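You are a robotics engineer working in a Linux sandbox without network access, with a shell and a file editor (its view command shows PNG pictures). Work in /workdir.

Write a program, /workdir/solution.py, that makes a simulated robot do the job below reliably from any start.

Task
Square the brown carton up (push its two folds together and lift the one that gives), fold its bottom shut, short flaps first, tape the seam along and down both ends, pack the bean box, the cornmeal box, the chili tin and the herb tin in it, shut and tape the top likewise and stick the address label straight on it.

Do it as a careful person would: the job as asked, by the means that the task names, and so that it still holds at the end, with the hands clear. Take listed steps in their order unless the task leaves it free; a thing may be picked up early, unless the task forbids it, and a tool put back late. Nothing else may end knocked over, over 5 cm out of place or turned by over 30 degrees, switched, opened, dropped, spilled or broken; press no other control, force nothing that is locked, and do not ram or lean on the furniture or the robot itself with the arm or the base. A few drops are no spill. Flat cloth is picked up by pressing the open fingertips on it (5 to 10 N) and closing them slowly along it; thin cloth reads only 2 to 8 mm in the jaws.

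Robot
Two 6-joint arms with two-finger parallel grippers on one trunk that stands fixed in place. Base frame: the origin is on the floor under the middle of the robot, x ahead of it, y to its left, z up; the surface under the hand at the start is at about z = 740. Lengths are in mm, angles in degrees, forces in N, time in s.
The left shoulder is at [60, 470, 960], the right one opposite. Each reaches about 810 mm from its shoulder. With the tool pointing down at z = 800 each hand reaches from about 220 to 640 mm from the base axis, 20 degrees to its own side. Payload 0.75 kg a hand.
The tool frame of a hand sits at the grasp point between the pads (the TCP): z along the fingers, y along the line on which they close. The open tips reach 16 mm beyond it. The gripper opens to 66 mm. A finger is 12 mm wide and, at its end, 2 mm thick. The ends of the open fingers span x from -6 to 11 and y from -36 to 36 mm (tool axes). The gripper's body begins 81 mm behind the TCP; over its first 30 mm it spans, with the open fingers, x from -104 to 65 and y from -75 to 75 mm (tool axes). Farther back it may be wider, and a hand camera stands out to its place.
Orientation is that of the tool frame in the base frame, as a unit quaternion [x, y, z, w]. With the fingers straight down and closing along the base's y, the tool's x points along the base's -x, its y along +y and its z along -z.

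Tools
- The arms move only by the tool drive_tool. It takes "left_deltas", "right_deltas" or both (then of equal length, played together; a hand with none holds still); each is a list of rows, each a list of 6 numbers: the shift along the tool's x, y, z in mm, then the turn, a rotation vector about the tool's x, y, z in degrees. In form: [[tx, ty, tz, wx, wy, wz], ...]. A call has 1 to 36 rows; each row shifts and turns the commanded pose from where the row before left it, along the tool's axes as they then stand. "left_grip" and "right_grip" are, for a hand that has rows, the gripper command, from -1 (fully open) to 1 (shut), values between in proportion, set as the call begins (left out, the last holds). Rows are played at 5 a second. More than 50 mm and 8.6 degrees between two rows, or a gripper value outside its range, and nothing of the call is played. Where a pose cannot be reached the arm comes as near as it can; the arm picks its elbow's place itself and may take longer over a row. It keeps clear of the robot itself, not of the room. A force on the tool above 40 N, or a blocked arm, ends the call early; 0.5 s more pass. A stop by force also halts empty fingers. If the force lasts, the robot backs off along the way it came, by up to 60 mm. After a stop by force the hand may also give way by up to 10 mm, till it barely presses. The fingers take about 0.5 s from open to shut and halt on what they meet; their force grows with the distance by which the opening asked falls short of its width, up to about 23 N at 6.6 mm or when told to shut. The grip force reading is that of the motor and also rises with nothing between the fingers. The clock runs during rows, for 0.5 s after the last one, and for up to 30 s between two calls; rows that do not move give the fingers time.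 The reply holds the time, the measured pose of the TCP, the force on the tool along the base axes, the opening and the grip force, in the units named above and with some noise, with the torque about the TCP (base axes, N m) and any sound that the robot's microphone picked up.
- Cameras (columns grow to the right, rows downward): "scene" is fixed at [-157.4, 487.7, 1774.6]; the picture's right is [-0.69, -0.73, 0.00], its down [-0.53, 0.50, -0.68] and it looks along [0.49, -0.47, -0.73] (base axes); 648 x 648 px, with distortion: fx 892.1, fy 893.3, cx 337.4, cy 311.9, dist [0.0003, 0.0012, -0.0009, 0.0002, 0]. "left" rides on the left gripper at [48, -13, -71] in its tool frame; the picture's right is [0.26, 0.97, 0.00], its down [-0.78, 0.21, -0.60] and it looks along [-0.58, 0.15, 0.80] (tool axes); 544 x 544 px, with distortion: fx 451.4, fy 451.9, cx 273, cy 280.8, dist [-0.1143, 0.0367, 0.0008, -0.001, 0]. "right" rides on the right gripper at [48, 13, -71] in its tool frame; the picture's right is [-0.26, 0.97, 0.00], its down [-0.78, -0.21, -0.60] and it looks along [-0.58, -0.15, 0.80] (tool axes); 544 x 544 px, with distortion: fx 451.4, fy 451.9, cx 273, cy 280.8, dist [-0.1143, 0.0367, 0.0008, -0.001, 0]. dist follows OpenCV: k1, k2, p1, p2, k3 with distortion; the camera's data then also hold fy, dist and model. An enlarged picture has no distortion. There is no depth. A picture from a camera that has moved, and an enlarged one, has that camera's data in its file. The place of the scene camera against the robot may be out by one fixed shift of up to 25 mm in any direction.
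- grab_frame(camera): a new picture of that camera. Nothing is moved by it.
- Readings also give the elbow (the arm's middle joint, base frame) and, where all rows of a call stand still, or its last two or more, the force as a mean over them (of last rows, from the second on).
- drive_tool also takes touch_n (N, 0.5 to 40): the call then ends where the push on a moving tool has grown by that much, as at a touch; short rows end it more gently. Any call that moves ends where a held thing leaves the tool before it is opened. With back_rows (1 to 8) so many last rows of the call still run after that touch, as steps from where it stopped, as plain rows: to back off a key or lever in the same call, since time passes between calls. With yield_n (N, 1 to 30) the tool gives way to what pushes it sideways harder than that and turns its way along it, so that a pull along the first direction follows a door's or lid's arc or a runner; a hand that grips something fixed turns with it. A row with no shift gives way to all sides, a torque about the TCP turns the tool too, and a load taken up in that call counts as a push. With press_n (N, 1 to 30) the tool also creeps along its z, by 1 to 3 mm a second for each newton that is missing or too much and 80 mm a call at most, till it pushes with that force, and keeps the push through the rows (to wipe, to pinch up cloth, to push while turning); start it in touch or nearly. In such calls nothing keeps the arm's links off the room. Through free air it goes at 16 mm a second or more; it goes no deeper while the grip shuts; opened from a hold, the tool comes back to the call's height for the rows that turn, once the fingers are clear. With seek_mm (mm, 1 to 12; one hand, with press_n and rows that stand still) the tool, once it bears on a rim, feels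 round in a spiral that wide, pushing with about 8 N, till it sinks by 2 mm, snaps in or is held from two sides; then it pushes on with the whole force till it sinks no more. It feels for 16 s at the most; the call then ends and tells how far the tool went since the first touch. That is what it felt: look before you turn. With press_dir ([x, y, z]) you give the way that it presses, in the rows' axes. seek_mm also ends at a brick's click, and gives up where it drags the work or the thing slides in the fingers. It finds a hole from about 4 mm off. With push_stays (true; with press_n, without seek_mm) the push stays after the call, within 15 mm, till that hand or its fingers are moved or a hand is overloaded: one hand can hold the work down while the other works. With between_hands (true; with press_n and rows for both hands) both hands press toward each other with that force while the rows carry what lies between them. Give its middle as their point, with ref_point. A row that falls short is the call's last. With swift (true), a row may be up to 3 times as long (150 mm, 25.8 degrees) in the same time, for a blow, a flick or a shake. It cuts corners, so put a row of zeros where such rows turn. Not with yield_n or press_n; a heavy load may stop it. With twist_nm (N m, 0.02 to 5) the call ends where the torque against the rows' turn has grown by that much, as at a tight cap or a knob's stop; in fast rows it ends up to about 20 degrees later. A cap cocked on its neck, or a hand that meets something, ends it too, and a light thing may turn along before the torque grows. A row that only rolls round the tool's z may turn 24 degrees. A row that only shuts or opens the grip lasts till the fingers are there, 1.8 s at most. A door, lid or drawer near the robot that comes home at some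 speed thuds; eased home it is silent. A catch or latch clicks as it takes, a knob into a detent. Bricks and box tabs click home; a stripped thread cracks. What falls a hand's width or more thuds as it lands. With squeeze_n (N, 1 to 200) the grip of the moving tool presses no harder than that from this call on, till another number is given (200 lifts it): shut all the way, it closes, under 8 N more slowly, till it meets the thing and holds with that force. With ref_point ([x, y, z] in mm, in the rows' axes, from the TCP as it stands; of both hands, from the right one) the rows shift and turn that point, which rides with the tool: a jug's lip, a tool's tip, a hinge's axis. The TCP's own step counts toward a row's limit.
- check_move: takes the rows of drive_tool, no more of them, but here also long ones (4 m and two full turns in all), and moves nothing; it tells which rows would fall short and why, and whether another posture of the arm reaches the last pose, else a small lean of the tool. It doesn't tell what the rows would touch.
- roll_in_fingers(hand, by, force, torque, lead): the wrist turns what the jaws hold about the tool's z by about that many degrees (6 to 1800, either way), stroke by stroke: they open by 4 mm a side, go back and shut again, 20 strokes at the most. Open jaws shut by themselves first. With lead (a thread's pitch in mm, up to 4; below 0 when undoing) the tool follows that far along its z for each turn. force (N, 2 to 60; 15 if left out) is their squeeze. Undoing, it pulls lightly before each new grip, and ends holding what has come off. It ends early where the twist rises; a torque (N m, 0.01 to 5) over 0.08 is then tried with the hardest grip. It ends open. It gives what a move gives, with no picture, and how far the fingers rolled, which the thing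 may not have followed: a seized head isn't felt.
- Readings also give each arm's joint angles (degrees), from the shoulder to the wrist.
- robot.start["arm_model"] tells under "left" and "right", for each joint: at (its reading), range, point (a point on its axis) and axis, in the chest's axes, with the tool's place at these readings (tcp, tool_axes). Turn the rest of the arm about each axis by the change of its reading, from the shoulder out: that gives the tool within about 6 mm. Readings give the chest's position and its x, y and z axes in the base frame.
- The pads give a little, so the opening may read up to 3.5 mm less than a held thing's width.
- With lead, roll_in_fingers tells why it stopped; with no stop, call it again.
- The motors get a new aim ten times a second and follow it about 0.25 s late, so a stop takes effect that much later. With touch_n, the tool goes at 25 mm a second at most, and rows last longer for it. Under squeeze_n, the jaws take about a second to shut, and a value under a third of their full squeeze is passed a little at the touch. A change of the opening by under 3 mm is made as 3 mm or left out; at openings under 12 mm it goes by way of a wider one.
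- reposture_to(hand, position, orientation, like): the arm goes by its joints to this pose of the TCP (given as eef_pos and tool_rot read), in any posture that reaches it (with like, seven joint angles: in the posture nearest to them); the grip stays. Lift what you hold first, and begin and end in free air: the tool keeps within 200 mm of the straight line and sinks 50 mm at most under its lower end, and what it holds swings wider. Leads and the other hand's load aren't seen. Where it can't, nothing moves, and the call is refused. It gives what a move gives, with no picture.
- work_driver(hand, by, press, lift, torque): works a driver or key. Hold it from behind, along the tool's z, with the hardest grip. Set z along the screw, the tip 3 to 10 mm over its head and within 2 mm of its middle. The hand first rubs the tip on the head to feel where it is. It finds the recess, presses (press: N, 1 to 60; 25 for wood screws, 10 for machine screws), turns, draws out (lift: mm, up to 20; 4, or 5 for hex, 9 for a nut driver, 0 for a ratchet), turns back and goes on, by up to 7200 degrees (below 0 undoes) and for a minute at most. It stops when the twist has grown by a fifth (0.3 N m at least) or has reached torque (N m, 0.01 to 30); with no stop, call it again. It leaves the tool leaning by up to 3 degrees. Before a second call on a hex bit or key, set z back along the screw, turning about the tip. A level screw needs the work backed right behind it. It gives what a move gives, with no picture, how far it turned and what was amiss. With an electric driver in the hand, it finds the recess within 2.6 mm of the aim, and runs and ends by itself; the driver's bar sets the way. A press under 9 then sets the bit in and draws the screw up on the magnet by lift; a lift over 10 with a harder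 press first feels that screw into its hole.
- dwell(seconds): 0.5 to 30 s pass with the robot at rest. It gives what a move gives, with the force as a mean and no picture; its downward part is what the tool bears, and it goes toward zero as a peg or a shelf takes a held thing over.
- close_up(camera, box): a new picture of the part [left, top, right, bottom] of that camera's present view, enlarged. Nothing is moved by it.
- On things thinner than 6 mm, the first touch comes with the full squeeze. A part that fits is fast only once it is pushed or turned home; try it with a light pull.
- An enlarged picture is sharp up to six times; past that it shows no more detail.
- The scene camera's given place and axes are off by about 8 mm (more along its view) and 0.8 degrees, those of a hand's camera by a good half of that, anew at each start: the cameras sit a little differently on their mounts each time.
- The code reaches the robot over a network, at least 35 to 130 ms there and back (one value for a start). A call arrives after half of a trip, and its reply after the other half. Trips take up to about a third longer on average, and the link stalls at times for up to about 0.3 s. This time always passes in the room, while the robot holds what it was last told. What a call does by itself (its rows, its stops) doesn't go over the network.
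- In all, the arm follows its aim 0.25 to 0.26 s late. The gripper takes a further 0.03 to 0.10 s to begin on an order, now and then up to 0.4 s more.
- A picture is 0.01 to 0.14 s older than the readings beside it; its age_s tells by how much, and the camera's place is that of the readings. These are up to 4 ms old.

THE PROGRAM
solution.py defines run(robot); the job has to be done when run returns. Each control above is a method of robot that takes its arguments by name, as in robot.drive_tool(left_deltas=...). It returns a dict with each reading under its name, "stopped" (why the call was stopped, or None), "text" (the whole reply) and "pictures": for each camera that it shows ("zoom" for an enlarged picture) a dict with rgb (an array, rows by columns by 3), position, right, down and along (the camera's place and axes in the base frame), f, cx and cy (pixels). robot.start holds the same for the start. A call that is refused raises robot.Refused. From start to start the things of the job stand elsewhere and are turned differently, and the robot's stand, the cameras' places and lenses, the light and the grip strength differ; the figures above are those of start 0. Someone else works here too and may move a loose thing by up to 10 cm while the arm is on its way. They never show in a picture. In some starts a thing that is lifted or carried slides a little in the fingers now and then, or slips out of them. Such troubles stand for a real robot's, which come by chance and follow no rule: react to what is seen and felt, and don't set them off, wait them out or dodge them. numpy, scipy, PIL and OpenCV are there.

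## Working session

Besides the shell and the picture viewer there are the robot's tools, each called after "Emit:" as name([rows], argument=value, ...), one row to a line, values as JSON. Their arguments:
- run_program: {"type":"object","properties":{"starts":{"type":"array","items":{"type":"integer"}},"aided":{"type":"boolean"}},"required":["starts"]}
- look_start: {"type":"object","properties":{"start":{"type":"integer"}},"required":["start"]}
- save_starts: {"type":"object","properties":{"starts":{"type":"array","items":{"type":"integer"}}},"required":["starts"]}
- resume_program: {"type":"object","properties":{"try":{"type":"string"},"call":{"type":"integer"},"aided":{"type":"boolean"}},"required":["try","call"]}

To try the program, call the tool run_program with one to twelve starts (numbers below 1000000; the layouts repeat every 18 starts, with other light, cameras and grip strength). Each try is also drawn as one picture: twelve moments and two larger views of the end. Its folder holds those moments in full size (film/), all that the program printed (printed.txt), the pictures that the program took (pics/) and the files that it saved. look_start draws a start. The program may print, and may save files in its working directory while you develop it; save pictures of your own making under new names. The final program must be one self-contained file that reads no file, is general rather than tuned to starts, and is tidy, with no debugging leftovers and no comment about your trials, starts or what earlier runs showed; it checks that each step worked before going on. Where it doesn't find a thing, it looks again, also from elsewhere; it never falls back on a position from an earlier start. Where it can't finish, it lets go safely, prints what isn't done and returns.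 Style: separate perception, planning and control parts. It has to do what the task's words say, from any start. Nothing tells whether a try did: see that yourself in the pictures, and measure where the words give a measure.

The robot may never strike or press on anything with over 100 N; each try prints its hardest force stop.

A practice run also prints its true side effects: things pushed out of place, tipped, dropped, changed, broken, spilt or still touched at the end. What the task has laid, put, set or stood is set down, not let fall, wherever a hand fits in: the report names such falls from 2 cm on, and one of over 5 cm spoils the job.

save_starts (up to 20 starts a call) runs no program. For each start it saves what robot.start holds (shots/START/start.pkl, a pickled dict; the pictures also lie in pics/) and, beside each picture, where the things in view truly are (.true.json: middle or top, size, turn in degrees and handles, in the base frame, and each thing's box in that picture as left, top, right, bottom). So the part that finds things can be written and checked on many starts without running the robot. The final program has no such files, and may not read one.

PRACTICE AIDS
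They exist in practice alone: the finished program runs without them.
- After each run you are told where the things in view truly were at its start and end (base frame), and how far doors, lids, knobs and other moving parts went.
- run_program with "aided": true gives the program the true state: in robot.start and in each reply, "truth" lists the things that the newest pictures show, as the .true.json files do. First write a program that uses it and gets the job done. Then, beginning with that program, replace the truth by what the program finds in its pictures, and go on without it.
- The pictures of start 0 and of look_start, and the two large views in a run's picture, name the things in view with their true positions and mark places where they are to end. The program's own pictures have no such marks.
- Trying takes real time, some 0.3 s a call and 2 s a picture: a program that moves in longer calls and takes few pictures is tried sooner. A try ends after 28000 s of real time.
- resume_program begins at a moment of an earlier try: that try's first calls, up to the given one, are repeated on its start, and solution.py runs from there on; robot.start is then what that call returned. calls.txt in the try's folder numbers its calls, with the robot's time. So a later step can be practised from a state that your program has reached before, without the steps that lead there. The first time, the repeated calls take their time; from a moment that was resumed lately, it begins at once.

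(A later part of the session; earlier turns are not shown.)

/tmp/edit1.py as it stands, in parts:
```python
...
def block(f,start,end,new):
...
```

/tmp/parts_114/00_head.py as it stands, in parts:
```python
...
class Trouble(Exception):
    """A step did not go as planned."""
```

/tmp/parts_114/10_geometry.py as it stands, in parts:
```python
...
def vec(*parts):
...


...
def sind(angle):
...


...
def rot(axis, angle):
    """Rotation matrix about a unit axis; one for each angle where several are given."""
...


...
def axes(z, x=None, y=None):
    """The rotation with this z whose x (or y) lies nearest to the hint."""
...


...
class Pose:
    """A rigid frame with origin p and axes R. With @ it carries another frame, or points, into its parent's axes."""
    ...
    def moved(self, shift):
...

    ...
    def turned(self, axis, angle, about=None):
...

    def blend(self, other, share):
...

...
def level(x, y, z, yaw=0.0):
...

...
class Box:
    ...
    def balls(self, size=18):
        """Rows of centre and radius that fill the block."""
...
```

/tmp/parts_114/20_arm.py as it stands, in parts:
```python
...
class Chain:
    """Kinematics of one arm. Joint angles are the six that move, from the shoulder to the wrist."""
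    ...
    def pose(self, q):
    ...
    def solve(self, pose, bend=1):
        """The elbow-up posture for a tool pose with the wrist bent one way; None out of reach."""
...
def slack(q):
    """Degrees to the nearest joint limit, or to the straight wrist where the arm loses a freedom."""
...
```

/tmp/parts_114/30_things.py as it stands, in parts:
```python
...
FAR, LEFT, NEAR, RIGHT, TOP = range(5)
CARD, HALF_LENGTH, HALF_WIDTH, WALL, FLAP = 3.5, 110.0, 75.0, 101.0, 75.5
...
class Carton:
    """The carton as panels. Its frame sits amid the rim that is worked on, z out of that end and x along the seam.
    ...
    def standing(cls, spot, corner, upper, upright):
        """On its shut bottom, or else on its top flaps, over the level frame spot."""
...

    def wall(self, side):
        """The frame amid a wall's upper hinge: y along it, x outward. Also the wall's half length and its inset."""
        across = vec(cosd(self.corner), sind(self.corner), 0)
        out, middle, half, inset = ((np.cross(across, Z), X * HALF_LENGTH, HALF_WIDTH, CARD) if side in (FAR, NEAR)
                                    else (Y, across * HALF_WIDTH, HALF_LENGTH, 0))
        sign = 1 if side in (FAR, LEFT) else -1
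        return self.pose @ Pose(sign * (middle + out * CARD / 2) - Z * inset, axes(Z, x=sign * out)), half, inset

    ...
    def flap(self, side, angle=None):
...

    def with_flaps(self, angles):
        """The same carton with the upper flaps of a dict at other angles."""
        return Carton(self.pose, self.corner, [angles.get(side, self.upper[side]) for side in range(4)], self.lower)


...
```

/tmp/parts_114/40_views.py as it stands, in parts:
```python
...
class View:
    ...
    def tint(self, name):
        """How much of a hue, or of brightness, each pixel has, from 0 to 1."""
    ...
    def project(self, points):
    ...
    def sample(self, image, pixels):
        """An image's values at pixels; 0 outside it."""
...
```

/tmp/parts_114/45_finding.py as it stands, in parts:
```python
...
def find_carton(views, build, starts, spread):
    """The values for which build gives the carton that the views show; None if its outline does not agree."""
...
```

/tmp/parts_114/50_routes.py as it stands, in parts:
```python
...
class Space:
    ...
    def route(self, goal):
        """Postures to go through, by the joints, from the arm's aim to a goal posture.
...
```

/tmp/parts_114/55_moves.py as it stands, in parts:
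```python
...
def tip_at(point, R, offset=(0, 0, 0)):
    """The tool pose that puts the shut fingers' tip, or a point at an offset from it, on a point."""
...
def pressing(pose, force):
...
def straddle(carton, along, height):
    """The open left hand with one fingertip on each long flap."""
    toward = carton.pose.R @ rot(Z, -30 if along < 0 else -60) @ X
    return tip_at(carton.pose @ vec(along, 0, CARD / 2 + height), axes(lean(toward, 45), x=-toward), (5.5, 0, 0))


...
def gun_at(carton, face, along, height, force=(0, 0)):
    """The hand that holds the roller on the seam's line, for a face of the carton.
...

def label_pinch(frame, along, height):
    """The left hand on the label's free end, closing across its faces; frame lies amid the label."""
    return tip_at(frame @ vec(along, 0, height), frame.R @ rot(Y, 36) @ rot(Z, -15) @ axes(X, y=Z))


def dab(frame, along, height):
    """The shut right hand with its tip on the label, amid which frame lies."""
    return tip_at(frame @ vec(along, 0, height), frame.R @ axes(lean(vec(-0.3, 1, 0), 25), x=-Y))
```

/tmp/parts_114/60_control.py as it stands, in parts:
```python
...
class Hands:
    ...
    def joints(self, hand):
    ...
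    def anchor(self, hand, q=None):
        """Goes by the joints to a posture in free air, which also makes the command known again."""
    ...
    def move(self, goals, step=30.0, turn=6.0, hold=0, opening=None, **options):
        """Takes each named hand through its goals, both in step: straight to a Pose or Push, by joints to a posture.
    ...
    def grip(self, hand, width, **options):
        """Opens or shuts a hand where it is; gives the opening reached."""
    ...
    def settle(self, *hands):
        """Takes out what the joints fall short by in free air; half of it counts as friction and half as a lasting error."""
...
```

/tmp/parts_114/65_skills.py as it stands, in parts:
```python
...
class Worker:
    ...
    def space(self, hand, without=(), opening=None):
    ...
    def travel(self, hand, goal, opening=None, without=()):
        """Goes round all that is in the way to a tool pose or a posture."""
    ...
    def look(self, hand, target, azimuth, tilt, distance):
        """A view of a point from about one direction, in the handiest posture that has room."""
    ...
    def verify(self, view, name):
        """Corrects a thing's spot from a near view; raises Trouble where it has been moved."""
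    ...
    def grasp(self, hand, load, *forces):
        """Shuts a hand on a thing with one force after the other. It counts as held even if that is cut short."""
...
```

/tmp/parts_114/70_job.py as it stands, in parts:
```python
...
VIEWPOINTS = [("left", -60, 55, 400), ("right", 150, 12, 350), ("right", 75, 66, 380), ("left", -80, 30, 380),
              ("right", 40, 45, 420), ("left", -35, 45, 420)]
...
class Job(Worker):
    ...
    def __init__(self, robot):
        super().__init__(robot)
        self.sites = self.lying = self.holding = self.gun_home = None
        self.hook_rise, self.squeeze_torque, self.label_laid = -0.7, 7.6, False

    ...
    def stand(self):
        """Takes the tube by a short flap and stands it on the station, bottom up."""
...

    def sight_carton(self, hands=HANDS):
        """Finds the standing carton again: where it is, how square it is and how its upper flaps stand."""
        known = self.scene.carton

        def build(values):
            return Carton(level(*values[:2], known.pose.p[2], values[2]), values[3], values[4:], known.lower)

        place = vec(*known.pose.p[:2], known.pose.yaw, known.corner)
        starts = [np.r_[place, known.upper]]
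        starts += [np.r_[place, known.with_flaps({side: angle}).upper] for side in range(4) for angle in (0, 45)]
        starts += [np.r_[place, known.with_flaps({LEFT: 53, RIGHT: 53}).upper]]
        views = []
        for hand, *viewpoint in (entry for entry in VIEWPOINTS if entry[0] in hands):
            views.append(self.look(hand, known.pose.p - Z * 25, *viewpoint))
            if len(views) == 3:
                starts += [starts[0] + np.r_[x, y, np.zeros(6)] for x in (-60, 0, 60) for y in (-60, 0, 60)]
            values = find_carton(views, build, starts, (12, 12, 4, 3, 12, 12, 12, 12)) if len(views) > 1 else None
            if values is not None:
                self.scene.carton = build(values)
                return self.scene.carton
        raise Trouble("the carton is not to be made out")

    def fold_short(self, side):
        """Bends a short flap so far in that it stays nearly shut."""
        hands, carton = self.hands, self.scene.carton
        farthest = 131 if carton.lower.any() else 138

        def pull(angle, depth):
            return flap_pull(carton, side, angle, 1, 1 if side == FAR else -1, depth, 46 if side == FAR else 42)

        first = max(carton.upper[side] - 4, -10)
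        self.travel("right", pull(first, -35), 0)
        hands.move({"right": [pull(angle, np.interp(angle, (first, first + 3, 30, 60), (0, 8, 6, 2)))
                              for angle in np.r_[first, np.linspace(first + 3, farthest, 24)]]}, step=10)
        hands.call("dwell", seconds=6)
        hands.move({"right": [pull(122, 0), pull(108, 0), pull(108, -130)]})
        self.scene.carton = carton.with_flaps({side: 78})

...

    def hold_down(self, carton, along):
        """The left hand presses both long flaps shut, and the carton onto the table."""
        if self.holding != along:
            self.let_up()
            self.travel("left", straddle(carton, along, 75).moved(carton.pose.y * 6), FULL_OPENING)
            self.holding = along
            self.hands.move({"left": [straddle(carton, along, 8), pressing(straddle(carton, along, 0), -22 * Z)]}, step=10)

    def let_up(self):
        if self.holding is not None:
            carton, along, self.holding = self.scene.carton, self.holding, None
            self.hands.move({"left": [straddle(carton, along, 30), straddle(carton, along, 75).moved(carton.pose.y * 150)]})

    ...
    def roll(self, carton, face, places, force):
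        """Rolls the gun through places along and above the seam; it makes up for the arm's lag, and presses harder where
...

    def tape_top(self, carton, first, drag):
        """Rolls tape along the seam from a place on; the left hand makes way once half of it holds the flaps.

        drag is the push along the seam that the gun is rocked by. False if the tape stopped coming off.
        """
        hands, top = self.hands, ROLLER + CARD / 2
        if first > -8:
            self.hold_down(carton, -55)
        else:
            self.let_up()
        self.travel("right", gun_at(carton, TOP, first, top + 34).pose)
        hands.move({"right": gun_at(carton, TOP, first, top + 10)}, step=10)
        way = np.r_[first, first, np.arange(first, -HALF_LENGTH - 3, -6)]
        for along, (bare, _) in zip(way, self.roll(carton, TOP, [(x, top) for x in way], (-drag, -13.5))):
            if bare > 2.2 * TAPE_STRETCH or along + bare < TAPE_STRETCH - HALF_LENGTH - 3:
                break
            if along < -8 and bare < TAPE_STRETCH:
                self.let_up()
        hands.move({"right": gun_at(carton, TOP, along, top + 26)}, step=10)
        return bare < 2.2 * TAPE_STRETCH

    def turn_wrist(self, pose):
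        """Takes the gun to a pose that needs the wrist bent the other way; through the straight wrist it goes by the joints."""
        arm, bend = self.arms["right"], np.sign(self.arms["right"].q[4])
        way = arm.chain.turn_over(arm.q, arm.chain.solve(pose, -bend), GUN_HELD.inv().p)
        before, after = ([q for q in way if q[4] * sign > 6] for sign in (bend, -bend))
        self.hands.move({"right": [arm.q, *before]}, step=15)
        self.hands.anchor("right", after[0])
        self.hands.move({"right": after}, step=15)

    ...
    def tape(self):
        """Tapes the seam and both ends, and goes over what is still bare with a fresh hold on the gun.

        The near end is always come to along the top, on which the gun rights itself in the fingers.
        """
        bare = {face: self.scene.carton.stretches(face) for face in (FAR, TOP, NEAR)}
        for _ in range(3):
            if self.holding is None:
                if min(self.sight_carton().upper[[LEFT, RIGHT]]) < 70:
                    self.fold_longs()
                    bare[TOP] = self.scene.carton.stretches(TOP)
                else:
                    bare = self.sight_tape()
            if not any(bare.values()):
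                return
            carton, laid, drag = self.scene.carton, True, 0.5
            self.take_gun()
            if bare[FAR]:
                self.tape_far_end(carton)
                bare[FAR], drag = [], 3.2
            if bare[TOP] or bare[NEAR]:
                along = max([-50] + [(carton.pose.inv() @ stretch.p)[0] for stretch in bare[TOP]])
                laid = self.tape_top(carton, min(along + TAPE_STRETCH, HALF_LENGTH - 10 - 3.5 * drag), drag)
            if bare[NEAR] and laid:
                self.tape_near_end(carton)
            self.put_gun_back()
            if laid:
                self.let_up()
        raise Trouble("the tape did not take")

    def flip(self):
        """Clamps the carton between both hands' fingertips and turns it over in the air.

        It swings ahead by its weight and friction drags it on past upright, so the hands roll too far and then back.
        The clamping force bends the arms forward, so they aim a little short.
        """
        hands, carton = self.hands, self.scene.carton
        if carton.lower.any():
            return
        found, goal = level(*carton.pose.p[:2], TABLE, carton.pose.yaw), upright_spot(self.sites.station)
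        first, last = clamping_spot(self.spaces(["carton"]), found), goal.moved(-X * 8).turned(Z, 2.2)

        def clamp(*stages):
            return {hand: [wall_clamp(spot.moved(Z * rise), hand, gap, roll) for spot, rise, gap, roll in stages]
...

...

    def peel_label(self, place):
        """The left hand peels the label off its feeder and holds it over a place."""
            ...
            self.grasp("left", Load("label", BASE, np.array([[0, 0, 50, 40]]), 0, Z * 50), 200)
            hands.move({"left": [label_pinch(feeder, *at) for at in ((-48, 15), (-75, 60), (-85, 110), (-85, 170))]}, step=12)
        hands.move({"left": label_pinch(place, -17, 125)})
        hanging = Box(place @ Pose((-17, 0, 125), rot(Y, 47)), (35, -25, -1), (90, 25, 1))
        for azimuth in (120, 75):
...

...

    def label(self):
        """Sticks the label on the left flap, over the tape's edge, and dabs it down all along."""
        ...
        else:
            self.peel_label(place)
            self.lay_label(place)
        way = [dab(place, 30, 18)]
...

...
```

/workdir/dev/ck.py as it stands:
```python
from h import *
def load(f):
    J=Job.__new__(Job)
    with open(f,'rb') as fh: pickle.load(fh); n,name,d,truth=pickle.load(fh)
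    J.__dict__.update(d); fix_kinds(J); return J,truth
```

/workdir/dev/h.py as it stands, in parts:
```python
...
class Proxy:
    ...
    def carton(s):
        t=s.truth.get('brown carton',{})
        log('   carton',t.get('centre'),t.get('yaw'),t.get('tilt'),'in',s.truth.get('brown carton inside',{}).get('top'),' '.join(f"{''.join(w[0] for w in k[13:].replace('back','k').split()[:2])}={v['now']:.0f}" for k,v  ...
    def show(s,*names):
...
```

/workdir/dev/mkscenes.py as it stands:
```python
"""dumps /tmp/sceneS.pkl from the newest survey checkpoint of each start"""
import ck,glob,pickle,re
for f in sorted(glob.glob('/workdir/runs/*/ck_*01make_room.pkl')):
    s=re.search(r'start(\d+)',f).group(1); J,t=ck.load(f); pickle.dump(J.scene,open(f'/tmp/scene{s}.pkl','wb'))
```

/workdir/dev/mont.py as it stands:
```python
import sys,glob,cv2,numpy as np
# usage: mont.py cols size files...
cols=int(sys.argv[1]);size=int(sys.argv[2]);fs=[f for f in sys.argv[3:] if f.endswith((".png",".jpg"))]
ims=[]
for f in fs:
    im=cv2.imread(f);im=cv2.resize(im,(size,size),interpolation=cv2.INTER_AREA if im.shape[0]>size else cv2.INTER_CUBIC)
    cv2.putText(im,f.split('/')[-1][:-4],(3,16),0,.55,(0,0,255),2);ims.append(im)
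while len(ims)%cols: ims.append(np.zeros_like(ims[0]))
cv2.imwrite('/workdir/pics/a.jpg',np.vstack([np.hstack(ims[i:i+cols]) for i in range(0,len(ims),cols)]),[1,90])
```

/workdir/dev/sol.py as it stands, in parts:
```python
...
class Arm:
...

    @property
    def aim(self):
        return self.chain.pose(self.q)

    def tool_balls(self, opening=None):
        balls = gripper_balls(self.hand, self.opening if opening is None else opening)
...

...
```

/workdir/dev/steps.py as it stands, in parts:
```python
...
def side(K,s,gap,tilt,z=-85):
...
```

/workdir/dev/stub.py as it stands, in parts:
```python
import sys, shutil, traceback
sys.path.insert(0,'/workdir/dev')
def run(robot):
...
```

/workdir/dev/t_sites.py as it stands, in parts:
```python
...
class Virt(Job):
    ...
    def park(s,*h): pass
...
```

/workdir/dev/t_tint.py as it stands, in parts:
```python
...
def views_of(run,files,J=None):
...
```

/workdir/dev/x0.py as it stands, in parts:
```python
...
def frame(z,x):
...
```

```bash
cd /workdir; ./py dev/rep.py 114_start77 280 304 | cut -c1-150; ls runs/114_start77/v*_s.jpg | sed -n 5,14p; ./py dev/mont.py 5 380 $(ls runs/114_start77/v*_s.jpg | sed -n 6,10p)
```

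```text
281 618.7 l [ 327 -147  938] F[ 0  0 29] op 65.5 g 0.0 r [ 549 -158 1093] F[ 4  0 -6] op 25.0 g 24.3  
282 619.7 l [ 327 -147  938] F[ 0  1 30] op 65.5 g 0.0 r [ 548 -158 1098] F[ 2 -1 -6] op 25.0 g 24.1  
283 620.7 l [ 327 -147  937] F[ 0  0 30] op 65.5 g 0.1 r [ 549 -158 1101] F[ 2 -1 -6] op 25.0 g 23.7  
284 621.6 l [ 327 -147  937] F[ 0  1 30] op 65.5 g 0.1 r [ 548 -158 1106] F[ 1 -1 -5] op 25.0 g 23.6 rip 
285 622.6 l [ 327 -147  937] F[ 0  0 30] op 65.5 g 0.1 r [ 546 -157 1110] F[-1 -2 -5] op 25.0 g 24.4  
286 624.3 l [ 327 -147  937] F[ 0  0 30] op 65.5 g 0.1 r [ 539 -151 1115] F[-2 -1 -5] op 21.8 g 23.9  
287 627.2 l [ 327 -147  937] F[ 0  1 29] op 65.5 g 0.1 r [ 564 -160 1146] F[-8 -3 -8] op 21.8 g 23.9  
288 628.9 l [ 327 -147  937] F[-1  0 31] op 65.5 g 0.2 r [ 465 -146 1152] F[ 6  2 -2] op 21.8 g 24.2  
289 630.3 l [ 327 -147  937] F[ 0  0 29] op 65.5 g 0.0 r [ 465 -148 1124] F[ 3  0 -2] op 21.8 g 23.8  
290 632.7 l [ 327 -147  937] F[-1  1 28] op 65.5 g 0.1 r [ 459 -140 1121] F[ 3  1 15] op 22.6 g 24.3  
291 633.7 l [ 326 -147  936] F[ 0  0 26] op 65.5 g 0.1 r [ 459 -143 1119] F[-1  1 10] op 22.6 g 24.0  
293 635.0 l [ 326 -147  936] F[ 0 -1 27] op 65.5 g 0.0 r [ 462 -146 1119] F[-2  0 11] op 22.3 g 23.7  
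294 636.0 l [ 326 -147  934] F[ 0  0 25] op 65.5 g 0.1 r [ 460 -152 1117] F[ 2  0 10] op 22.3 g 24.1  
295 637.2 l [ 326 -147  934] F[ 0  0 30] op 65.5 g 0.1 r [ 457 -153 1117] F[4 1 9] op 22.3 g 24.2  
296 638.3 l [ 326 -147  934] F[ 0  0 29] op 65.5 g 0.1 r [ 450 -151 1117] F[3 0 9] op 22.3 g 24.3  
297 639.5 l [ 326 -147  934] F[ 0 -1 29] op 65.5 g 0.1 r [ 442 -148 1117] F[ 4  0 10] op 22.3 g 24.3  
298 640.5 l [ 326 -147  934] F[-1  0 29] op 65.5 g 0.0 r [ 441 -148 1117] F[ 4  0 10] op 22.3 g 23.9  
299 641.5 l [ 326 -147  934] F[ 0  1 29] op 65.5 g 0.1 r [ 441 -148 1117] F[ 2  1 10] op 22.6 g 24.0  
300 642.6 l [ 326 -147  934] F[ 1  0 29] op 65.5 g 0.0 r [ 435 -146 1117] F[ 4  1 12] op 22.6 g 23.9  
301 643.8 l [ 326 -147  934] F[ 0  0 28] op 65.5 g 0.1 r [ 429 -145 1117] F[ 4  1 11] op 22.6 g 24.3  
303 645.1 l [ 326 -147  934] F[ 0  0 29] op 65.5 g 0.1 r [ 422 -145 1117] F[ 3  0 11] op 22.6 g 24.0  
304 647.3 l [ 326 -147  934] F[ 0  0 28] op 65.5 g 0.1 r [ 421 -143 1142] F[ 1  0 -6] op 21.8 g 23.5  
runs/114_start77/v055_s.jpg
runs/114_start77/v060_s.jpg
runs/114_start77/v062_s.jpg
runs/114_start77/v063_s.jpg
runs/114_start77/v064_s.jpg
runs/114_start77/v065_s.jpg
runs/114_start77/v067_s.jpg
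runs/114_start77/v068_s.jpg
runs/114_start77/v070_s.jpg
runs/114_start77/v071_s.jpg
```

View /workdir/pics/a.jpg

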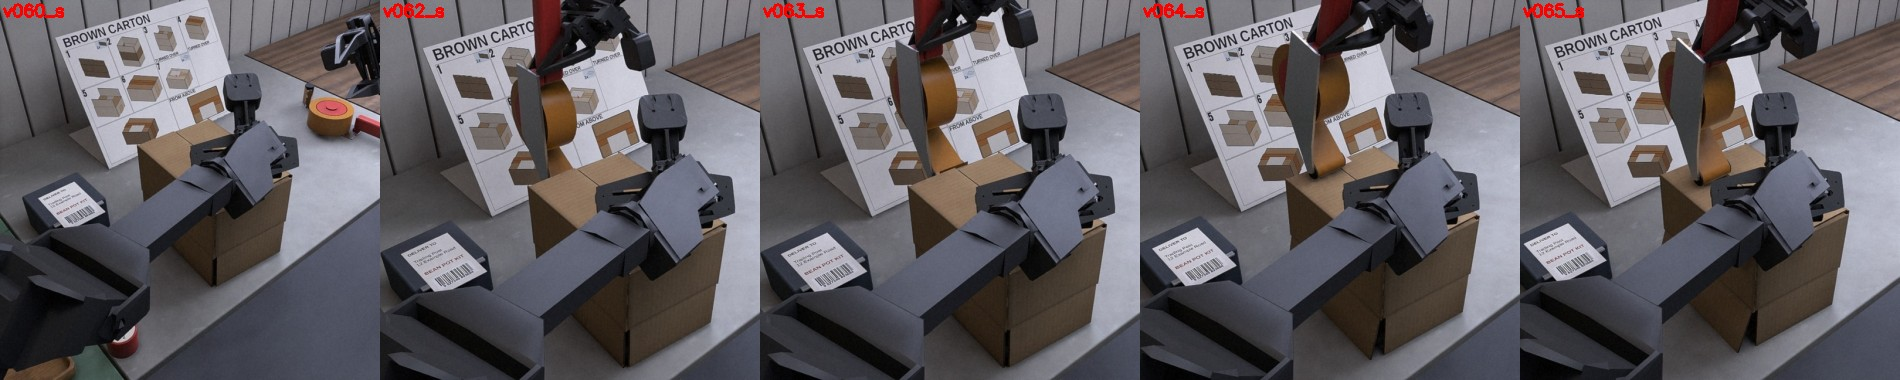

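```bash
cd /workdir; ./py dev/mkscenes.py; cat > dev/t_label.py <<'E'
from t_sites import *
import itertools
ch=Chain('left')
def path(feeder,place,f=label_pinch):
    pts=[f(feeder,*at) for at in ((-82,10),(-70,0),(-48,0),(-48, 15), (-75, 60), (-85, 110), (-85, 170))]+[f(place,-17,125)]
    return [[ch.solve(a.blend(b,s)) for s in np.linspace(0,1,9)] for a,b in zip(pts,pts[1:])]
place=Carton.standing(level(410,-160,TABLE,-3),90,[90]*4,True).pose@Pose((0,30,CARD/2))
for s in "36 37 20 39 40 5 24 78 43 8 45 46 11 48 13 50 33 34 53".split():
    S=pickle.load(open(f'/tmp/scene{s}.pkl','rb')); feeder=S.spots['label'].moved(Z*LABEL_HEIGHT)
    P=path(feeder,place); worst=min((q for l in P for q in l),key=slack)
    print(int(s)%18,feeder.p[:2].round(),round(feeder.yaw),[round(min(map(slack,l))) for l in P],worst.round(),P[2][0].round())
E
./py dev/t_label.py
```

```text
0 [550. 142.] 0 [23, 21, 20, 19, 18, 19, 21] [ 49.  15. 116. -96.  24.  35.] [  45.   32.  112. -126.   27.   66.]
1 [543. 144.] 3 [25, 23, 22, 22, 22, 23, 22] [ 73.  48.  46. -51.  56. -10.] [  47.   32.  112. -119.   29.   62.]
2 [500. 142.] 0 [28, 26, 25, 24, 24, 24, 22] [ 73.  48.  46. -51.  56. -10.] [  51.   29.  120. -125.   32.   69.]
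3 [635. 142.] 1 [15, 12, 12, 12, 12, 13, 17] [  38.   38.   95. -112.   18.   45.] [  38.   40.   95. -117.   18.   51.]
4 [553. 109.] -4 [21, 18, 17, 17, 17, 17, 19] [ 50.  19. 112. -96.  23.  34.] [  46.   34.  107. -125.   24.   62.]
5 [550.  42.] 0 [24, 22, 22, 22, 24, 27, 22] [ 73.  48.  46. -51.  56. -10.] [ 54.  42.  92. -96.  28.  39.]
6 [557. 134.] -22 [8, 9, 12, 9, 2, -1, 0] [  34.    7.  118.   93.    5. -176.] [ 33.  31. 114. 163.  22. 112.]
6 [558. 134.] -22 [8, 9, 12, 9, 2, -1, 0] [  34.    7.  118.   93.    5. -176.] [ 33.  31. 114. 163.  22. 112.]
7 [555. 142.] 1 [23, 21, 20, 20, 19, 19, 22] [ 49.  17. 115. -96.  25.  36.] [  45.   33.  111. -124.   27.   64.]
8 [577. 208.] 1 [22, 19, 18, 15, 13, 12, 13] [ 39.   7. 119. -90.  18.  24.] [  35.   30.  117. -143.   25.   77.]
9 [571.  37.] -12 [12, 10, 9, 9, 9, 10, 14] [  47.   39.   94. -116.   15.   47.] [  47.   41.   94. -122.   16.   53.]
10 [499. 142.] 0 [28, 26, 25, 24, 24, 24, 22] [ 73.  48.  46. -51.  56. -10.] [  51.   29.  120. -125.   32.   69.]
11 [503. 192.] 1 [29, 27, 25, 23, 21, 20, 22] [ 50.   0. 129. -89.  26.  30.] [  45.   25.  127. -136.   33.   78.]
12 [409. 122.] 16 [39, 39, 39, 41, 48, 52, 22] [ 73.  48.  46. -51.  56. -10.] [ 71.  31. 114. -85.  50.  57.]
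13 [502. 241.] -1 [24, 22, 22, 21, 14, 13, 13] [ 42.  -9. 135. -90.  19.  24.] [  37.   22.  135. -153.   34.   89.]
14 [503.  44.] 0 [28, 26, 26, 26, 28, 30, 22] [ 73.  48.  46. -51.  56. -10.] [ 59.  38. 100. -99.  32.  47.]
15 [569. 143.] 26 [28, 27, 27, 29, 35, 40, 22] [ 73.  48.  46. -51.  56. -10.] [ 52.  43.  89. -79.  46.  38.]
16 [552.  91.] 0 [23, 21, 20, 20, 21, 22, 22] [  50.   35.  102. -107.   26.   48.] [  50.   37.  102. -111.   27.   52.]
17 [546.  86.] -16 [16, 13, 11, 8, 4, 3, 6] [ 46.  12. 113. -87.   9.  14.] [  43.   34.  109. -158.   19.   84.]
```

```bash
cd /workdir; grep -n "lower" parts/*.py | grep -v "^parts/30" | cut -c1-170; cat dev/t_tint.py | head -30; cat > /tmp/e1.py <<'E'
import sys; sys.path.insert(0,'/workdir/dev'); from ed import *
J='parts/70_job.py'
sub('parts/30_things.py','''    def wall(self, side):''','''    @property
    def upright(self):
        return self.lower.min() > 45

    def wall(self, side):''')
sub(J,'farthest = 131 if carton.lower.any() else 138','farthest = 131 if carton.upright else 138')
sub(J,'        if carton.lower.any():\n','        if carton.upright:\n')
block(J,'    def sight_carton(self','    def fold_short(self','''    def sight_carton(self, hands=HANDS):
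        """Finds the standing carton again: where it is, how square it is and how its flaps stand.

        Bottom up it stands on its long flaps, on which it can sway aside till the short ones touch the table.
        """
        known = self.scene.carton

        def build(values):
            lower = known.lower if known.upright else (0, values[8], 0, values[9])
            return Carton(level(*values[:2], known.pose.p[2], values[2]), values[3], values[4:8], lower)

        def values_of(carton):
            feet = [] if known.upright else carton.lower[[LEFT, RIGHT]]
            return np.r_[carton.pose.p[:2], carton.pose.yaw, carton.corner, carton.upper, feet]

        guesses = [known] + [known.with_flaps({side: angle}) for side in range(4) for angle in (0, 45)]
        guesses += [known.with_flaps({LEFT: 53, RIGHT: 53})] + [known.swayed(angle) for angle in (-17, 17) if not known.upright]
        spread, views = (12, 12, 4, 3, 12, 12, 12, 12, 6, 6)[:len(values_of(known))], []
        for hand, *viewpoint in (entry for entry in VIEWPOINTS if entry[0] in hands):
            views.append(self.look(hand, known.pose.p - Z * 25, *viewpoint))
            if len(views) == 3:
                guesses += [known.moved(vec(x, y, 0)) for x in (-60, 0, 60) for y in (-60, 0, 60)]
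            values = find_carton(views, build, list(map(values_of, guesses)), spread) if len(views) > 1 else None
            if values is not None:
                self.scene.carton = build(values)
                return self.scene.carton
        raise Trouble("the carton is not to be made out")

''')
sub('parts/30_things.py','''    def with_flaps(self''','''    def swayed(self, angle):
        """The same carton shifted to its left on the long flaps that it stands on."""
        shift = self.pose.y * FLAP * sind(angle)
        return Carton(self.pose.moved(shift), self.corner, self.upper, self.lower + (0, angle, 0, -angle))

    def with_flaps(self''')
block(J,'    def hold_down(self','    def let_up(self','''    def hold_down(self, carton, along, force=22):
        """The left hand presses both long flaps shut, and the carton onto the table."""
        way = [pressing(straddle(carton, along, 0), -force * Z)]
        if self.holding != along:
            self.let_up()
            self.travel("left", straddle(carton, along, 75).moved(carton.pose.y * 6), FULL_OPENING)
            self.holding, way = along, [straddle(carton, along, 8)] + way
        self.hands.move({"left": way}, step=10)

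''')
sub(J,'''        if first > -8:
            self.hold_down(carton, -55)''','''        if first > -8:
            self.hold_down(carton, -55, 12)''')
sub('parts/55_moves.py','''    """The open left hand with one fingertip on each long flap."""
    toward = carton.pose.R @ rot(Z, -30 if along < 0 else -60) @ X
''','''    """The open left hand with one fingertip on each long flap; the farther off the carton, the more it comes from the side."""
    azimuth = np.interp(-carton.pose.p[1], (165, 205), (30, 60)) if along < 0 else 60
    toward = carton.pose.R @ rot(Z, -azimuth) @ X
''')
sub(J,'''            hands.move({"left": [label_pinch(feeder, *at) for at in ((-48, 15), (-75, 60), (-85, 110), (-85, 170))]}, step=12)
        hands.move({"left": label_pinch(place, -17, 125)})
''','''            turn = max(5 - feeder.yaw, 0)
            hands.move({"left": [label_pinch(feeder, along, height).turned(Z, share * turn) for along, height, share
                                 in ((-48, 15, 0), (-75, 60, 0), (-85, 110, 0.7), (-85, 170, 1))]}, step=12)
            hands.move({"left": label_pinch(place, -17, 125)})
        else:
            self.travel("left", label_pinch(place, -17, 125))
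''')
E
./py /tmp/e1.py; ./build; grep -n "def turned" -A5 parts/10_geometry.py; sed -i 's/pts=.*/turn=max(5-feeder.yaw,0); pts=[f(feeder,a,h).turned(Z,sh*turn) for a,h,sh in ((-82,10,0),(-70,0,0),(-48,0,0),(-48, 15,0), (-75, 60,0), (-85, 110,.7), (-85, 170,1))]+[f(place,-17,125)]/' dev/t_label.py; ./py dev/t_label.py | cut -c1-50 | sed -n '7p;10,11p;15p;19p'
```

```text
parts/55_moves.py:87:    """The shut hand, leaning toward a level direction, with its lower finger's back on a point short of the tip."""
parts/55_moves.py:161:    """How much lower than planned the roller lies on the near wall: a handle that rocks farther pries the fingers open."""
parts/57_choices.py:26:    """Where the carton stands once it is turned over: it is lower then, and the gun needs more room before it."""
parts/70_job.py:137:        That takes a hook at just the fold's height: lower, the carton comes up flat; higher, the hook slips over it.
parts/70_job.py:221:            return Carton(level(*values[:2], known.pose.p[2], values[2]), values[3], values[4:], known.lower)
parts/70_job.py:241:        farthest = 131 if carton.lower.any() else 138
parts/70_job.py:517:        if carton.lower.any():
parts/70_job.py:539:        self.scene.carton = Carton.standing(goal, 180 - carton.corner, carton.lower, True)
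"""t_tint.py run checkpoint-glob tint files...: pictures with their tint"""
from h import *
import ck,glob
def views_of(run,files,J=None):
    J=J or ck.load(sorted(glob.glob(f'runs/{run}/ck_*'))[0])[0]; out=[]
    for f in files:
        d=pickle.load(open(f if '/' in f else glob.glob(f'runs/{run}/{f}*.pkl')[0],'rb')); H=J.hands; H.reply=d['r']
        class Rb:
            def grab_frame(s,camera): return {'pictures':{camera:d['pic']}}
        H.robot=Rb()
        for h,a in H.arms.items(): a.opening=H.opening(h)
        v=J.snap(d['cam']); v.truth={t['name']:t for t in d['truth'] or []}; v.time=d['r']['time']; out.append(v)
    return out
if __name__=='__main__':
    vs=views_of(sys.argv[1],sys.argv[3:]); rows=[]
    rows=[np.hstack([v.rgb[...,::-1] for v in vs]),np.hstack([np.repeat((255*v.tint(sys.argv[2])*(0.4+0.6*v.open)).astype(np.uint8)[...,None],3,2) for v in vs])]
    im=np.vstack(rows); cv2.imwrite('pics/a.jpg',cv2.resize(im,None,fx=min(1,1500/im.shape[1]),fy=min(1,1500/im.shape[1]),interpolation=cv2.INTER_AREA)); print([v.cast for v in vs])
92:    def turned(self, axis, angle, about=None):
93-        about = self.p if about is None else about
94-        turn = rot(axis, angle)
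95-        return Pose(about + turn @ (self.p - about), turn @ self.R)
96-
97-    def blend(self, other, share):
6 [557. 134.] -22 [8, 9, 12, 9, -3, 12, 22] [  36.
8 [577. 208.] 1 [22, 19, 18, 15, 15, 15, 18] [  39
9 [571.  37.] -12 [12, 10, 9, 9, 10, 24, 22] [  47
13 [502. 241.] -1 [24, 22, 22, 21, 18, 19, 21] [  
17 [546.  86.] -16 [16, 13, 11, 8, 8, 20, 22] [  4
```

```bash
cd /workdir; cat > /tmp/t.py <<'E'
from t_sites import *
ch=Chain('left')
def lp(frame,along,height,skew,pitch=36): return tip_at(frame @ vec(along, 0, height), frame.R @ rot(Y, pitch) @ rot(Z, skew) @ axes(X, y=Z))
for y,yaw in ((-160,-3),(-175,0),(-150,-6)):
  place=Carton.standing(level(410,y,TABLE,yaw),90,[90]*4,True).pose@Pose((0,30,CARD/2))
  for skew in (-15,-8,0,5):
    print(y,yaw,skew,[None if q is None else round(q[2]) for pitch in (36,45) for q in [ch.solve(lp(place,a,h,skew,pitch)) for a,h in ((-17,125),(-17,66),(-42,13))]])
for s in "78 53 45 8".split():
    S=pickle.load(open(f'/tmp/scene{s}.pkl','rb')); feeder=S.spots['label'].moved(Z*LABEL_HEIGHT)
    for skew in (-15,-8,0,5):
        print(s,skew,[ch.solve(lp(feeder,a,h,skew))[3:].round().tolist() for a,h in ((-82,10),(-48,0),(-75,60),(-85,110))])
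E
./py /tmp/t.py
```

```text
-160 -3 -15 [46, 52, 59, 36, 46, 55]
-160 -3 -8 [26, 37, 46, None, 25, 40]
-160 -3 0 [None, None, None, None, None, None]
-160 -3 5 [None, None, None, None, None, None]
-175 0 -15 [28, 38, 46, None, 28, 41]
-175 0 -8 [None, None, 22, None, None, None]
-175 0 0 [None, None, None, None, None, None]
-175 0 5 [None, None, None, None, None, None]
-150 -6 -15 [55, 61, 67, 47, 54, 63]
-150 -6 -8 [42, 49, 57, 29, 41, 52]
-150 -6 0 [None, 27, 40, None, None, 32]
-150 -6 5 [None, None, 18, None, None, None]
78 -15 [[167.0, 24.0, 109.0], [163.0, 22.0, 112.0], [158.0, 15.0, 118.0], [138.0, 8.0, 138.0]]
78 -8 [[-166.0, 22.0, 87.0], [-168.0, 19.0, 87.0], [-159.0, 13.0, 78.0], [-129.0, 7.0, 49.0]]
78 0 [[-136.0, 25.0, 62.0], [-135.0, 22.0, 59.0], [-119.0, 19.0, 43.0], [-94.0, 17.0, 17.0]]
78 5 [[-121.0, 28.0, 50.0], [-120.0, 26.0, 46.0], [-105.0, 24.0, 31.0], [-87.0, 24.0, 12.0]]
53 -15 [[-155.0, 22.0, 84.0], [-158.0, 19.0, 84.0], [-143.0, 14.0, 70.0], [-111.0, 10.0, 38.0]]
53 -8 [[-128.0, 24.0, 60.0], [-128.0, 21.0, 58.0], [-110.0, 19.0, 41.0], [-88.0, 19.0, 18.0]]
53 0 [[-106.0, 30.0, 41.0], [-104.0, 28.0, 38.0], [-92.0, 28.0, 25.0], [-78.0, 30.0, 10.0]]
53 5 [[-96.0, 35.0, 33.0], [-94.0, 33.0, 29.0], [-85.0, 35.0, 20.0], [-75.0, 37.0, 8.0]]
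45 -15 [[-124.0, 19.0, 57.0], [-122.0, 16.0, 53.0], [-102.0, 16.0, 34.0], [-79.0, 16.0, 10.0]]
45 -8 [[-101.0, 25.0, 37.0], [-97.0, 23.0, 31.0], [-85.0, 24.0, 19.0], [-71.0, 26.0, 4.0]]
45 0 [[-85.0, 34.0, 23.0], [-82.0, 32.0, 18.0], [-75.0, 35.0, 11.0], [-67.0, 37.0, 1.0]]
45 5 [[-79.0, 40.0, 18.0], [-77.0, 39.0, 13.0], [-71.0, 41.0, 7.0], [-65.0, 44.0, -0.0]]
8 -15 [[-139.0, 28.0, 76.0], [-143.0, 25.0, 77.0], [-126.0, 21.0, 61.0], [-103.0, 19.0, 37.0]]
8 -8 [[-118.0, 31.0, 59.0], [-120.0, 28.0, 58.0], [-104.0, 27.0, 42.0], [-87.0, 27.0, 24.0]]
8 0 [[-99.0, 37.0, 44.0], [-100.0, 35.0, 41.0], [-88.0, 36.0, 29.0], [-77.0, 38.0, 17.0]]
8 5 [[-90.0, 42.0, 37.0], [-91.0, 39.0, 34.0], [-82.0, 42.0, 24.0], [-73.0, 44.0, 14.0]]
```

```bash
cd /workdir; cat > /tmp/e1.py <<'E'
import sys; sys.path.insert(0,'/workdir/dev'); from ed import *
J='parts/70_job.py'
block('parts/55_moves.py','def label_pinch(','def dab(','''def label_pinch(frame, skew, along, height):
    """The left hand on the label's free end, closing across its faces; frame lies amid the label."""
    return tip_at(frame @ vec(along, 0, height), frame.R @ rot(Y, 36) @ rot(Z, skew) @ axes(X, y=Z))


''')
s=open('parts/57_choices.py').read()
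s+='''

def choose_label_skew(chain, place):
    """How far from the side the left hand has to hold the label to reach a place with it."""
    def room(skew):
        return min(8, slack(chain.solve(label_pinch(place, skew, -17, 125))))

    return max((-15, -22, -29, -36), key=room)


def plan_peeling(chain, feeder, skew):
    """The posture that waits above the label, the tool poses to its free end and up with it, and the wrist's bend for them."""
    way = [label_pinch(feeder, skew, *at) for at in ((-82, 10), (-70, 0), (-48, 0), (-48, 15), (-75, 60), (-82, 90))]
    above = chain.solve(label_pinch(feeder, skew, -85, 170).turned(Z, max(-10 - skew - feeder.yaw, 0)))

    def room(bend):
        postures = np.array([chain.solve(pose, bend) for pose in way] + [above])
        return min(3, *map(slack, postures)) - 90 * (np.abs(np.diff(postures, axis=0)).max() > 130)

    if above is None or any(chain.solve(pose) is None for pose in way):
        raise Trouble("the label is out of reach")
    return above, way, max((1, -1), key=room)
'''
open('parts/57_choices.py','w').write(s)
block(J,'    def peel_label(self','    def label(self','''    def peel_label(self):
        """The left hand peels the label off its feeder. Where its wrist has to bend backward for that, it goes by the joints."""
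        hands, arm = self.hands, self.arms["left"]
        self.park("right")
        view = self.look("left", self.scene.spots["label"].p + Z * LABEL_HEIGHT, -20, 20, 280)
        above, way, bend = plan_peeling(arm.chain, self.verify(view, "label").moved(Z * LABEL_HEIGHT), self.label_skew)
        self.travel("left", way[0] if bend > 0 else above, 20)
        if bend < 0:
            hands.anchor("left", arm.chain.solve(way[-1], bend))
            hands.move({"left": way[0]}, step=15)
        hands.move({"left": way[1:3]}, step=6)
        hands.settle("left")
        self.grasp("left", Load("label", BASE, np.array([[0, 0, 50, 40]]), 0, Z * 50), 200)
        hands.move({"left": way[3:] + [above] * (bend > 0)}, step=12)
        if bend < 0:
            hands.anchor("left", above)

    def bring_label(self, place):
        """Takes the label over a place, and sees that it hangs in the hand."""
        self.travel("left", label_pinch(place, self.label_skew, -17, 125))
        hanging = Box(place @ Pose((-17, 0, 125), rot(Y, 47)), (35, -25, -1), (90, 25, 1))
        for azimuth in (120, 75):
            view = self.look("right", hanging.pose.p, azimuth, 35, 300)
            if np.median(view.sample(view.tint("bright"), view.project(hanging.balls()[:, :3]))) > 0.7:
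                return
        self.arms["left"].load = None
        raise Trouble("the label is not in the hand")

    def lay_label(self, place):
        """The left hand lets the label down on a place, where the right one tacks it."""
        def pinch(along, height):
            return label_pinch(place, self.label_skew, along, height)

        hands = self.hands
        self.travel("right", dab(place, 50, 70).moved(-Y * 130), 0)
        hands.move({"left": pinch(-17, 100)}, step=10)
        hands.settle("left")
        hands.move({"left": [pinch(*at) for at in ((-17, 80), (-17, 66), (-27, 45), (-38, 22), (-42, 13))]}, step=5)
        hands.move({"right": [dab(place, 30, 40).moved(-Y * 20), dab(place, 30, 14)]})
        hands.move({"right": pressing(dab(place, 30, 0), -6 * Z)}, step=4, hold=2)
        self.arms["left"].load, self.label_laid = None, True
        hands.grip("left", 10)
        hands.move({"left": pinch(-70, 16)}, step=5)
        hands.move({"left": pinch(-110, 70).moved(Y * 100)})

''')
sub(J,'''            self.peel_label(place)
            self.lay_label(place)''','''            if self.arms["left"].load is None:
                self.label_skew = choose_label_skew(self.arms["left"].chain, place)
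                self.peel_label()
            self.bring_label(place)
            self.lay_label(place)''')
sub(J,'self.sites = self.lying = self.holding = self.gun_home = None','self.sites = self.lying = self.holding = self.gun_home = self.label_skew = None')
E
./py /tmp/e1.py; ./build; cat > dev/t_label.py <<'E'
from t_sites import *
ch=Chain('left')
K=Carton.standing(level(410,-160,TABLE,-3),90,[90]*4,True); place=K.pose@Pose((0,30,CARD/2))
for s in "36 37 20 39 40 5 78 43 8 45 46 11 48 13 50 33 34 53".split():
  J=Virt(pickle.load(open(f'/tmp/scene{s}.pkl','rb'))); S=J.scene; feeder=S.spots['label'].moved(Z*LABEL_HEIGHT); out=[]
  for n in [*GOODS,'flat carton']: del S.spots[n]
  S.carton=K; J.arms['right'].q=PARKED; a=J.arms['left']; a.load=Load("label", BASE, np.array([[0, 0, 50, 40]]), 0, Z * 50); a.opening=0
  for skew in (-15,-29):
    above,way,bend=plan_peeling(ch,feeder,skew); qs=np.array([ch.solve(p,bend) for p in way]); a.q=above
    goal=ch.solve(label_pinch(place,skew,-17,125)); r=J.space('left').route(goal)
    tr=[ch.pose(q) for q in np.r_[np.linspace(qs[-1],above,9),np.linspace(above,goal,12)]]
    out+=[bend,round(min(map(slack,qs))),round(np.abs(above-qs[-1]).max()),len(r),'pitch',round(min(np.degrees(np.arcsin(-p.z[2])) for p in tr)),round(max(np.degrees(np.arcsin(-p.z[2])) for p in tr)),'roll',round(max(abs(np.degrees(np.arcsin(p.x[2]))) for p in tr)),'z',round(min(p.p[2] for p in tr)),'|']
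  print(int(s)%18,round(feeder.yaw),*out)
print([choose_label_skew(ch,Carton.standing(level(410,y,TABLE,yaw),90,[90]*4,True).pose@Pose((0,30,CARD/2))) for y in (-150,-165,-180,-200) for yaw in (-5,0,5)])
E
./py dev/t_label.py
```

```text
0 0 1 19 30 1 pitch 33 35 roll 9 z 915 | -1 10 114 1 pitch 31 45 roll 21 z 913 |
1 3 1 22 27 1 pitch 33 35 roll 9 z 915 | 1 10 65 1 pitch 26 31 roll 17 z 914 |
2 0 1 24 28 1 pitch 33 35 roll 9 z 915 | 1 8 68 1 pitch 25 32 roll 17 z 914 |
3 1 1 12 29 1 pitch 33 35 roll 9 z 915 | -1 3 85 1 pitch 30 39 roll 18 z 914 |
4 -4 1 17 31 1 pitch 33 35 roll 9 z 915 | -1 8 109 1 pitch 31 45 roll 21 z 913 |
5 0 1 22 17 1 pitch 34 35 roll 9 z 915 | 1 10 47 1 pitch 26 32 roll 17 z 914 |
6 -22 -1 5 61 1 pitch 32 42 roll 10 z 915 | -1 22 54 1 pitch 30 38 roll 17 z 914 |
7 1 1 19 29 1 pitch 33 35 roll 9 z 915 | -1 10 117 1 pitch 31 45 roll 22 z 914 |
8 1 1 13 43 1 pitch 32 35 roll 9 z 915 | -1 11 93 1 pitch 29 41 roll 19 z 914 |
9 -12 1 9 28 1 pitch 32 35 roll 9 z 915 | -1 3 69 1 pitch 31 40 roll 17 z 914 |
10 0 1 24 28 1 pitch 33 35 roll 9 z 915 | 1 8 68 1 pitch 25 32 roll 17 z 914 |
11 1 1 21 34 1 pitch 32 35 roll 9 z 915 | -1 16 116 1 pitch 31 47 roll 22 z 909 |
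12 16 1 39 15 1 pitch 34 36 roll 9 z 915 | 1 38 21 1 pitch 30 34 roll 17 z 914 |
13 -1 1 17 50 1 pitch 31 35 roll 9 z 915 | -1 17 98 1 pitch 30 45 roll 20 z 910 |
14 0 1 26 17 1 pitch 34 35 roll 9 z 915 | 1 15 44 1 pitch 27 32 roll 17 z 914 |
15 26 1 27 13 1 pitch 34 35 roll 9 z 915 | 1 29 20 1 pitch 31 32 roll 17 z 914 |
16 0 1 20 23 1 pitch 33 35 roll 9 z 915 | 1 9 64 1 pitch 25 31 roll 17 z 914 |
17 -16 1 5 61 1 pitch 28 35 roll 9 z 915 | -1 11 62 1 pitch 31 40 roll 17 z 913 |
[-15, -15, -15, -15, -15, -22, -15, -22, -22, -22, -29, -29]
```

```bash
cd /workdir; cat > dev/t_sight.py <<'E'
"""t_sight.py run ck files... : sight_carton on stored views"""
from t_tint import *
import time
run=sys.argv[1]; J=ck.load(glob.glob(f'runs/{run}/ck_*{sys.argv[2]}*')[0])[0]
for group in sys.argv[3:]:
    vs=views_of(run,group.split(','),J); it=iter(vs); J.look=lambda *a:next(it); K0=J.scene.carton; t0=time.time()
    try: K=J.sight_carton(); print(group,K.pose.p[:2].round(1),round(K.pose.yaw,1),round(K.corner,1),K.upper.round(),K.lower.round(),round(time.time()-t0,1),'s')
    except (Trouble,StopIteration) as e: print(group,'failed',repr(e))
    T={}
    for v in vs: T.update(v.truth)
    print('   true',T.get('brown carton inside',{}).get('top'),T['brown carton']['yaw'],{k[13:]:v['now'] for k,v in T.items() if 'top flap' in k}); J.scene.carton=K0
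E
ls runs/114_start77/ | grep jpg | sed -n 56,100p | tr '\n' ' '
```

```text
v056_left.jpg v057_left.jpg v058_right.jpg v059_right.jpg v060_s.jpg v061_right.jpg v062_s.jpg v063_s.jpg v064_s.jpg v065_s.jpg v066_right.jpg v067_s.jpg v068_s.jpg v069_right.jpg v070_s.jpg v071_s.jpg v072_s.jpg v073_left.jpg v074_right.jpg v075_left.jpg v076_right.jpg v077_right.jpg v078_right.jpg v079_left.jpg v080_right.jpg v081_right.jpg v082_right.jpg v083_left.jpg v084_right.jpg v085_s.jpg v086_s.jpg v087_right.jpg v088_s.jpg v089_s.jpg v090_right.jpg v091_s.jpg v092_s.jpg v093_s.jpg v094_left.jpg v095_right.jpg v096_left.jpg v097_right.jpg v098_right.jpg v099_right.jpg v100_left.jpg 
```

```bash
cd /workdir; ./py dev/t_sight.py 114_start77 06tape v073,v074 v075,v076 v094,v095 v096,v097 2>&1 | grep -v fit; ls runs/114_start83/ | grep jpg | sed -n 36,52p | tr '\n' ' '
```

```text
v073,v074 [ 381.5 -163.6] -3.8 87.8 [90. 88. 87. 87.] [ 0. -5.  0. -1.] 0.5 s
   true [387.0, -164.0, 911.0] 176.0 {'front top flap': -6.3, 'right top flap': 0.0}
v075,v076 [ 381.  -163.6] -3.7 88.1 [90. 83. 88. 90.] [ 0. -5.  0. -1.] 0.5 s
   true [387.0, -164.0, 911.0] 176.0 {'front top flap': -6.3, 'right top flap': 0.0}
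v094,v095 [ 380.4 -169.9] -3.1 88.0 [90. 87. 88. 89.] [ 0. -5.  0. -1.] 0.6 s
   true [386.0, -171.0, 911.0] 177.0 {'front top flap': -6.4, 'right top flap': 0.0}
v096,v097 [ 380.6 -170. ] -3.1 87.8 [90. 89. 87. 90.] [ 0. -6.  0. -1.] 0.6 s
   true [386.0, -171.0, 911.0] 177.0 {'front top flap': -6.4, 'right top flap': 0.0}
v036_right.jpg v037_right.jpg v038_left.jpg v039_s.jpg v040_left.jpg v041_right.jpg v042_s.jpg v043_left.jpg v044_right.jpg v045_left.jpg v046_right.jpg v047_s.jpg v048_left.jpg v049_left.jpg v050_right.jpg v051_right.jpg v052_s.jpg 
```

```bash
cd /workdir; cat > /tmp/e1.py <<'E'
import sys; sys.path.insert(0,'/workdir/dev'); from ed import *
J='parts/70_job.py'
block(J,'    def tape_top(self','    def turn_wrist(','''    def tape_top(self, carton, first, drag):
        """Rolls tape along the seam from a place on; the left hand makes way once half of it holds the flaps.

        drag is the push along the seam that the gun is rocked by. Where the tape stops coming off, the carton may have
        swayed under the load: the gun starts again aside. False if that does not help.
        """
        hands, top = self.hands, ROLLER + CARD / 2
        for aside in (0, -14, 14):
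            aim, way = carton.moved(carton.pose.y * aside), np.r_[first, first, np.arange(first, -HALF_LENGTH - 3, -6)]
            if first > -8:
                self.hold_down(carton, -55, 12)
            else:
                self.let_up()
            self.travel("right", gun_at(aim, TOP, first, top + 34).pose)
            hands.move({"right": gun_at(aim, TOP, first, top + 10)}, step=10)
            for along, (bare, _) in zip(way, self.roll(aim, TOP, [(x, top) for x in way], (-drag, -13.5))):
                if bare > 2.2 * TAPE_STRETCH or along + bare < TAPE_STRETCH - HALF_LENGTH - 3:
                    break
                if along < -8 and bare < TAPE_STRETCH:
                    self.let_up()
            hands.move({"right": gun_at(aim, TOP, along, top + 26)}, step=10)
            if bare < 2.2 * TAPE_STRETCH:
                return True
            first = min(first, along + bare + TAPE_STRETCH)
        return False

''')
sub(J,'''        for _ in range(3):
            if self.holding is None:
                if min(''','''        for round_ in range(3):
            if self.holding is not None and round_:
                self.sight_carton(["right"])
            elif self.holding is None:
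                if min(''')
E
./py /tmp/e1.py; ./build; grep -n "def tape(" -A34 parts/70_job.py | head -24
```

```text
492:    def tape(self):
493-        """Tapes the seam and both ends, and goes over what is still bare with a fresh hold on the gun.
494-
495-        The near end is always come to along the top, on which the gun rights itself in the fingers.
496-        """
497-        bare = {face: self.scene.carton.stretches(face) for face in (FAR, TOP, NEAR)}
498-        for round_ in range(3):
499-            if self.holding is not None and round_:
500-                self.sight_carton(["right"])
501-            elif self.holding is None:
502-                if min(self.sight_carton().upper[[LEFT, RIGHT]]) < 70:
503-                    self.fold_longs()
504-                    bare[TOP] = self.scene.carton.stretches(TOP)
505-                else:
506-                    bare = self.sight_tape()
507-            if not any(bare.values()):
508-                return
509-            carton, laid, drag = self.scene.carton, True, 0.5
510-            self.take_gun()
511-            if bare[FAR]:
512-                self.tape_far_end(carton)
513-                bare[FAR], drag = [], 3.2
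514-            if bare[TOP] or bare[NEAR]:
515-                along = max([-50] + [(carton.pose.inv() @ stretch.p)[0] for stretch in bare[TOP]])
```

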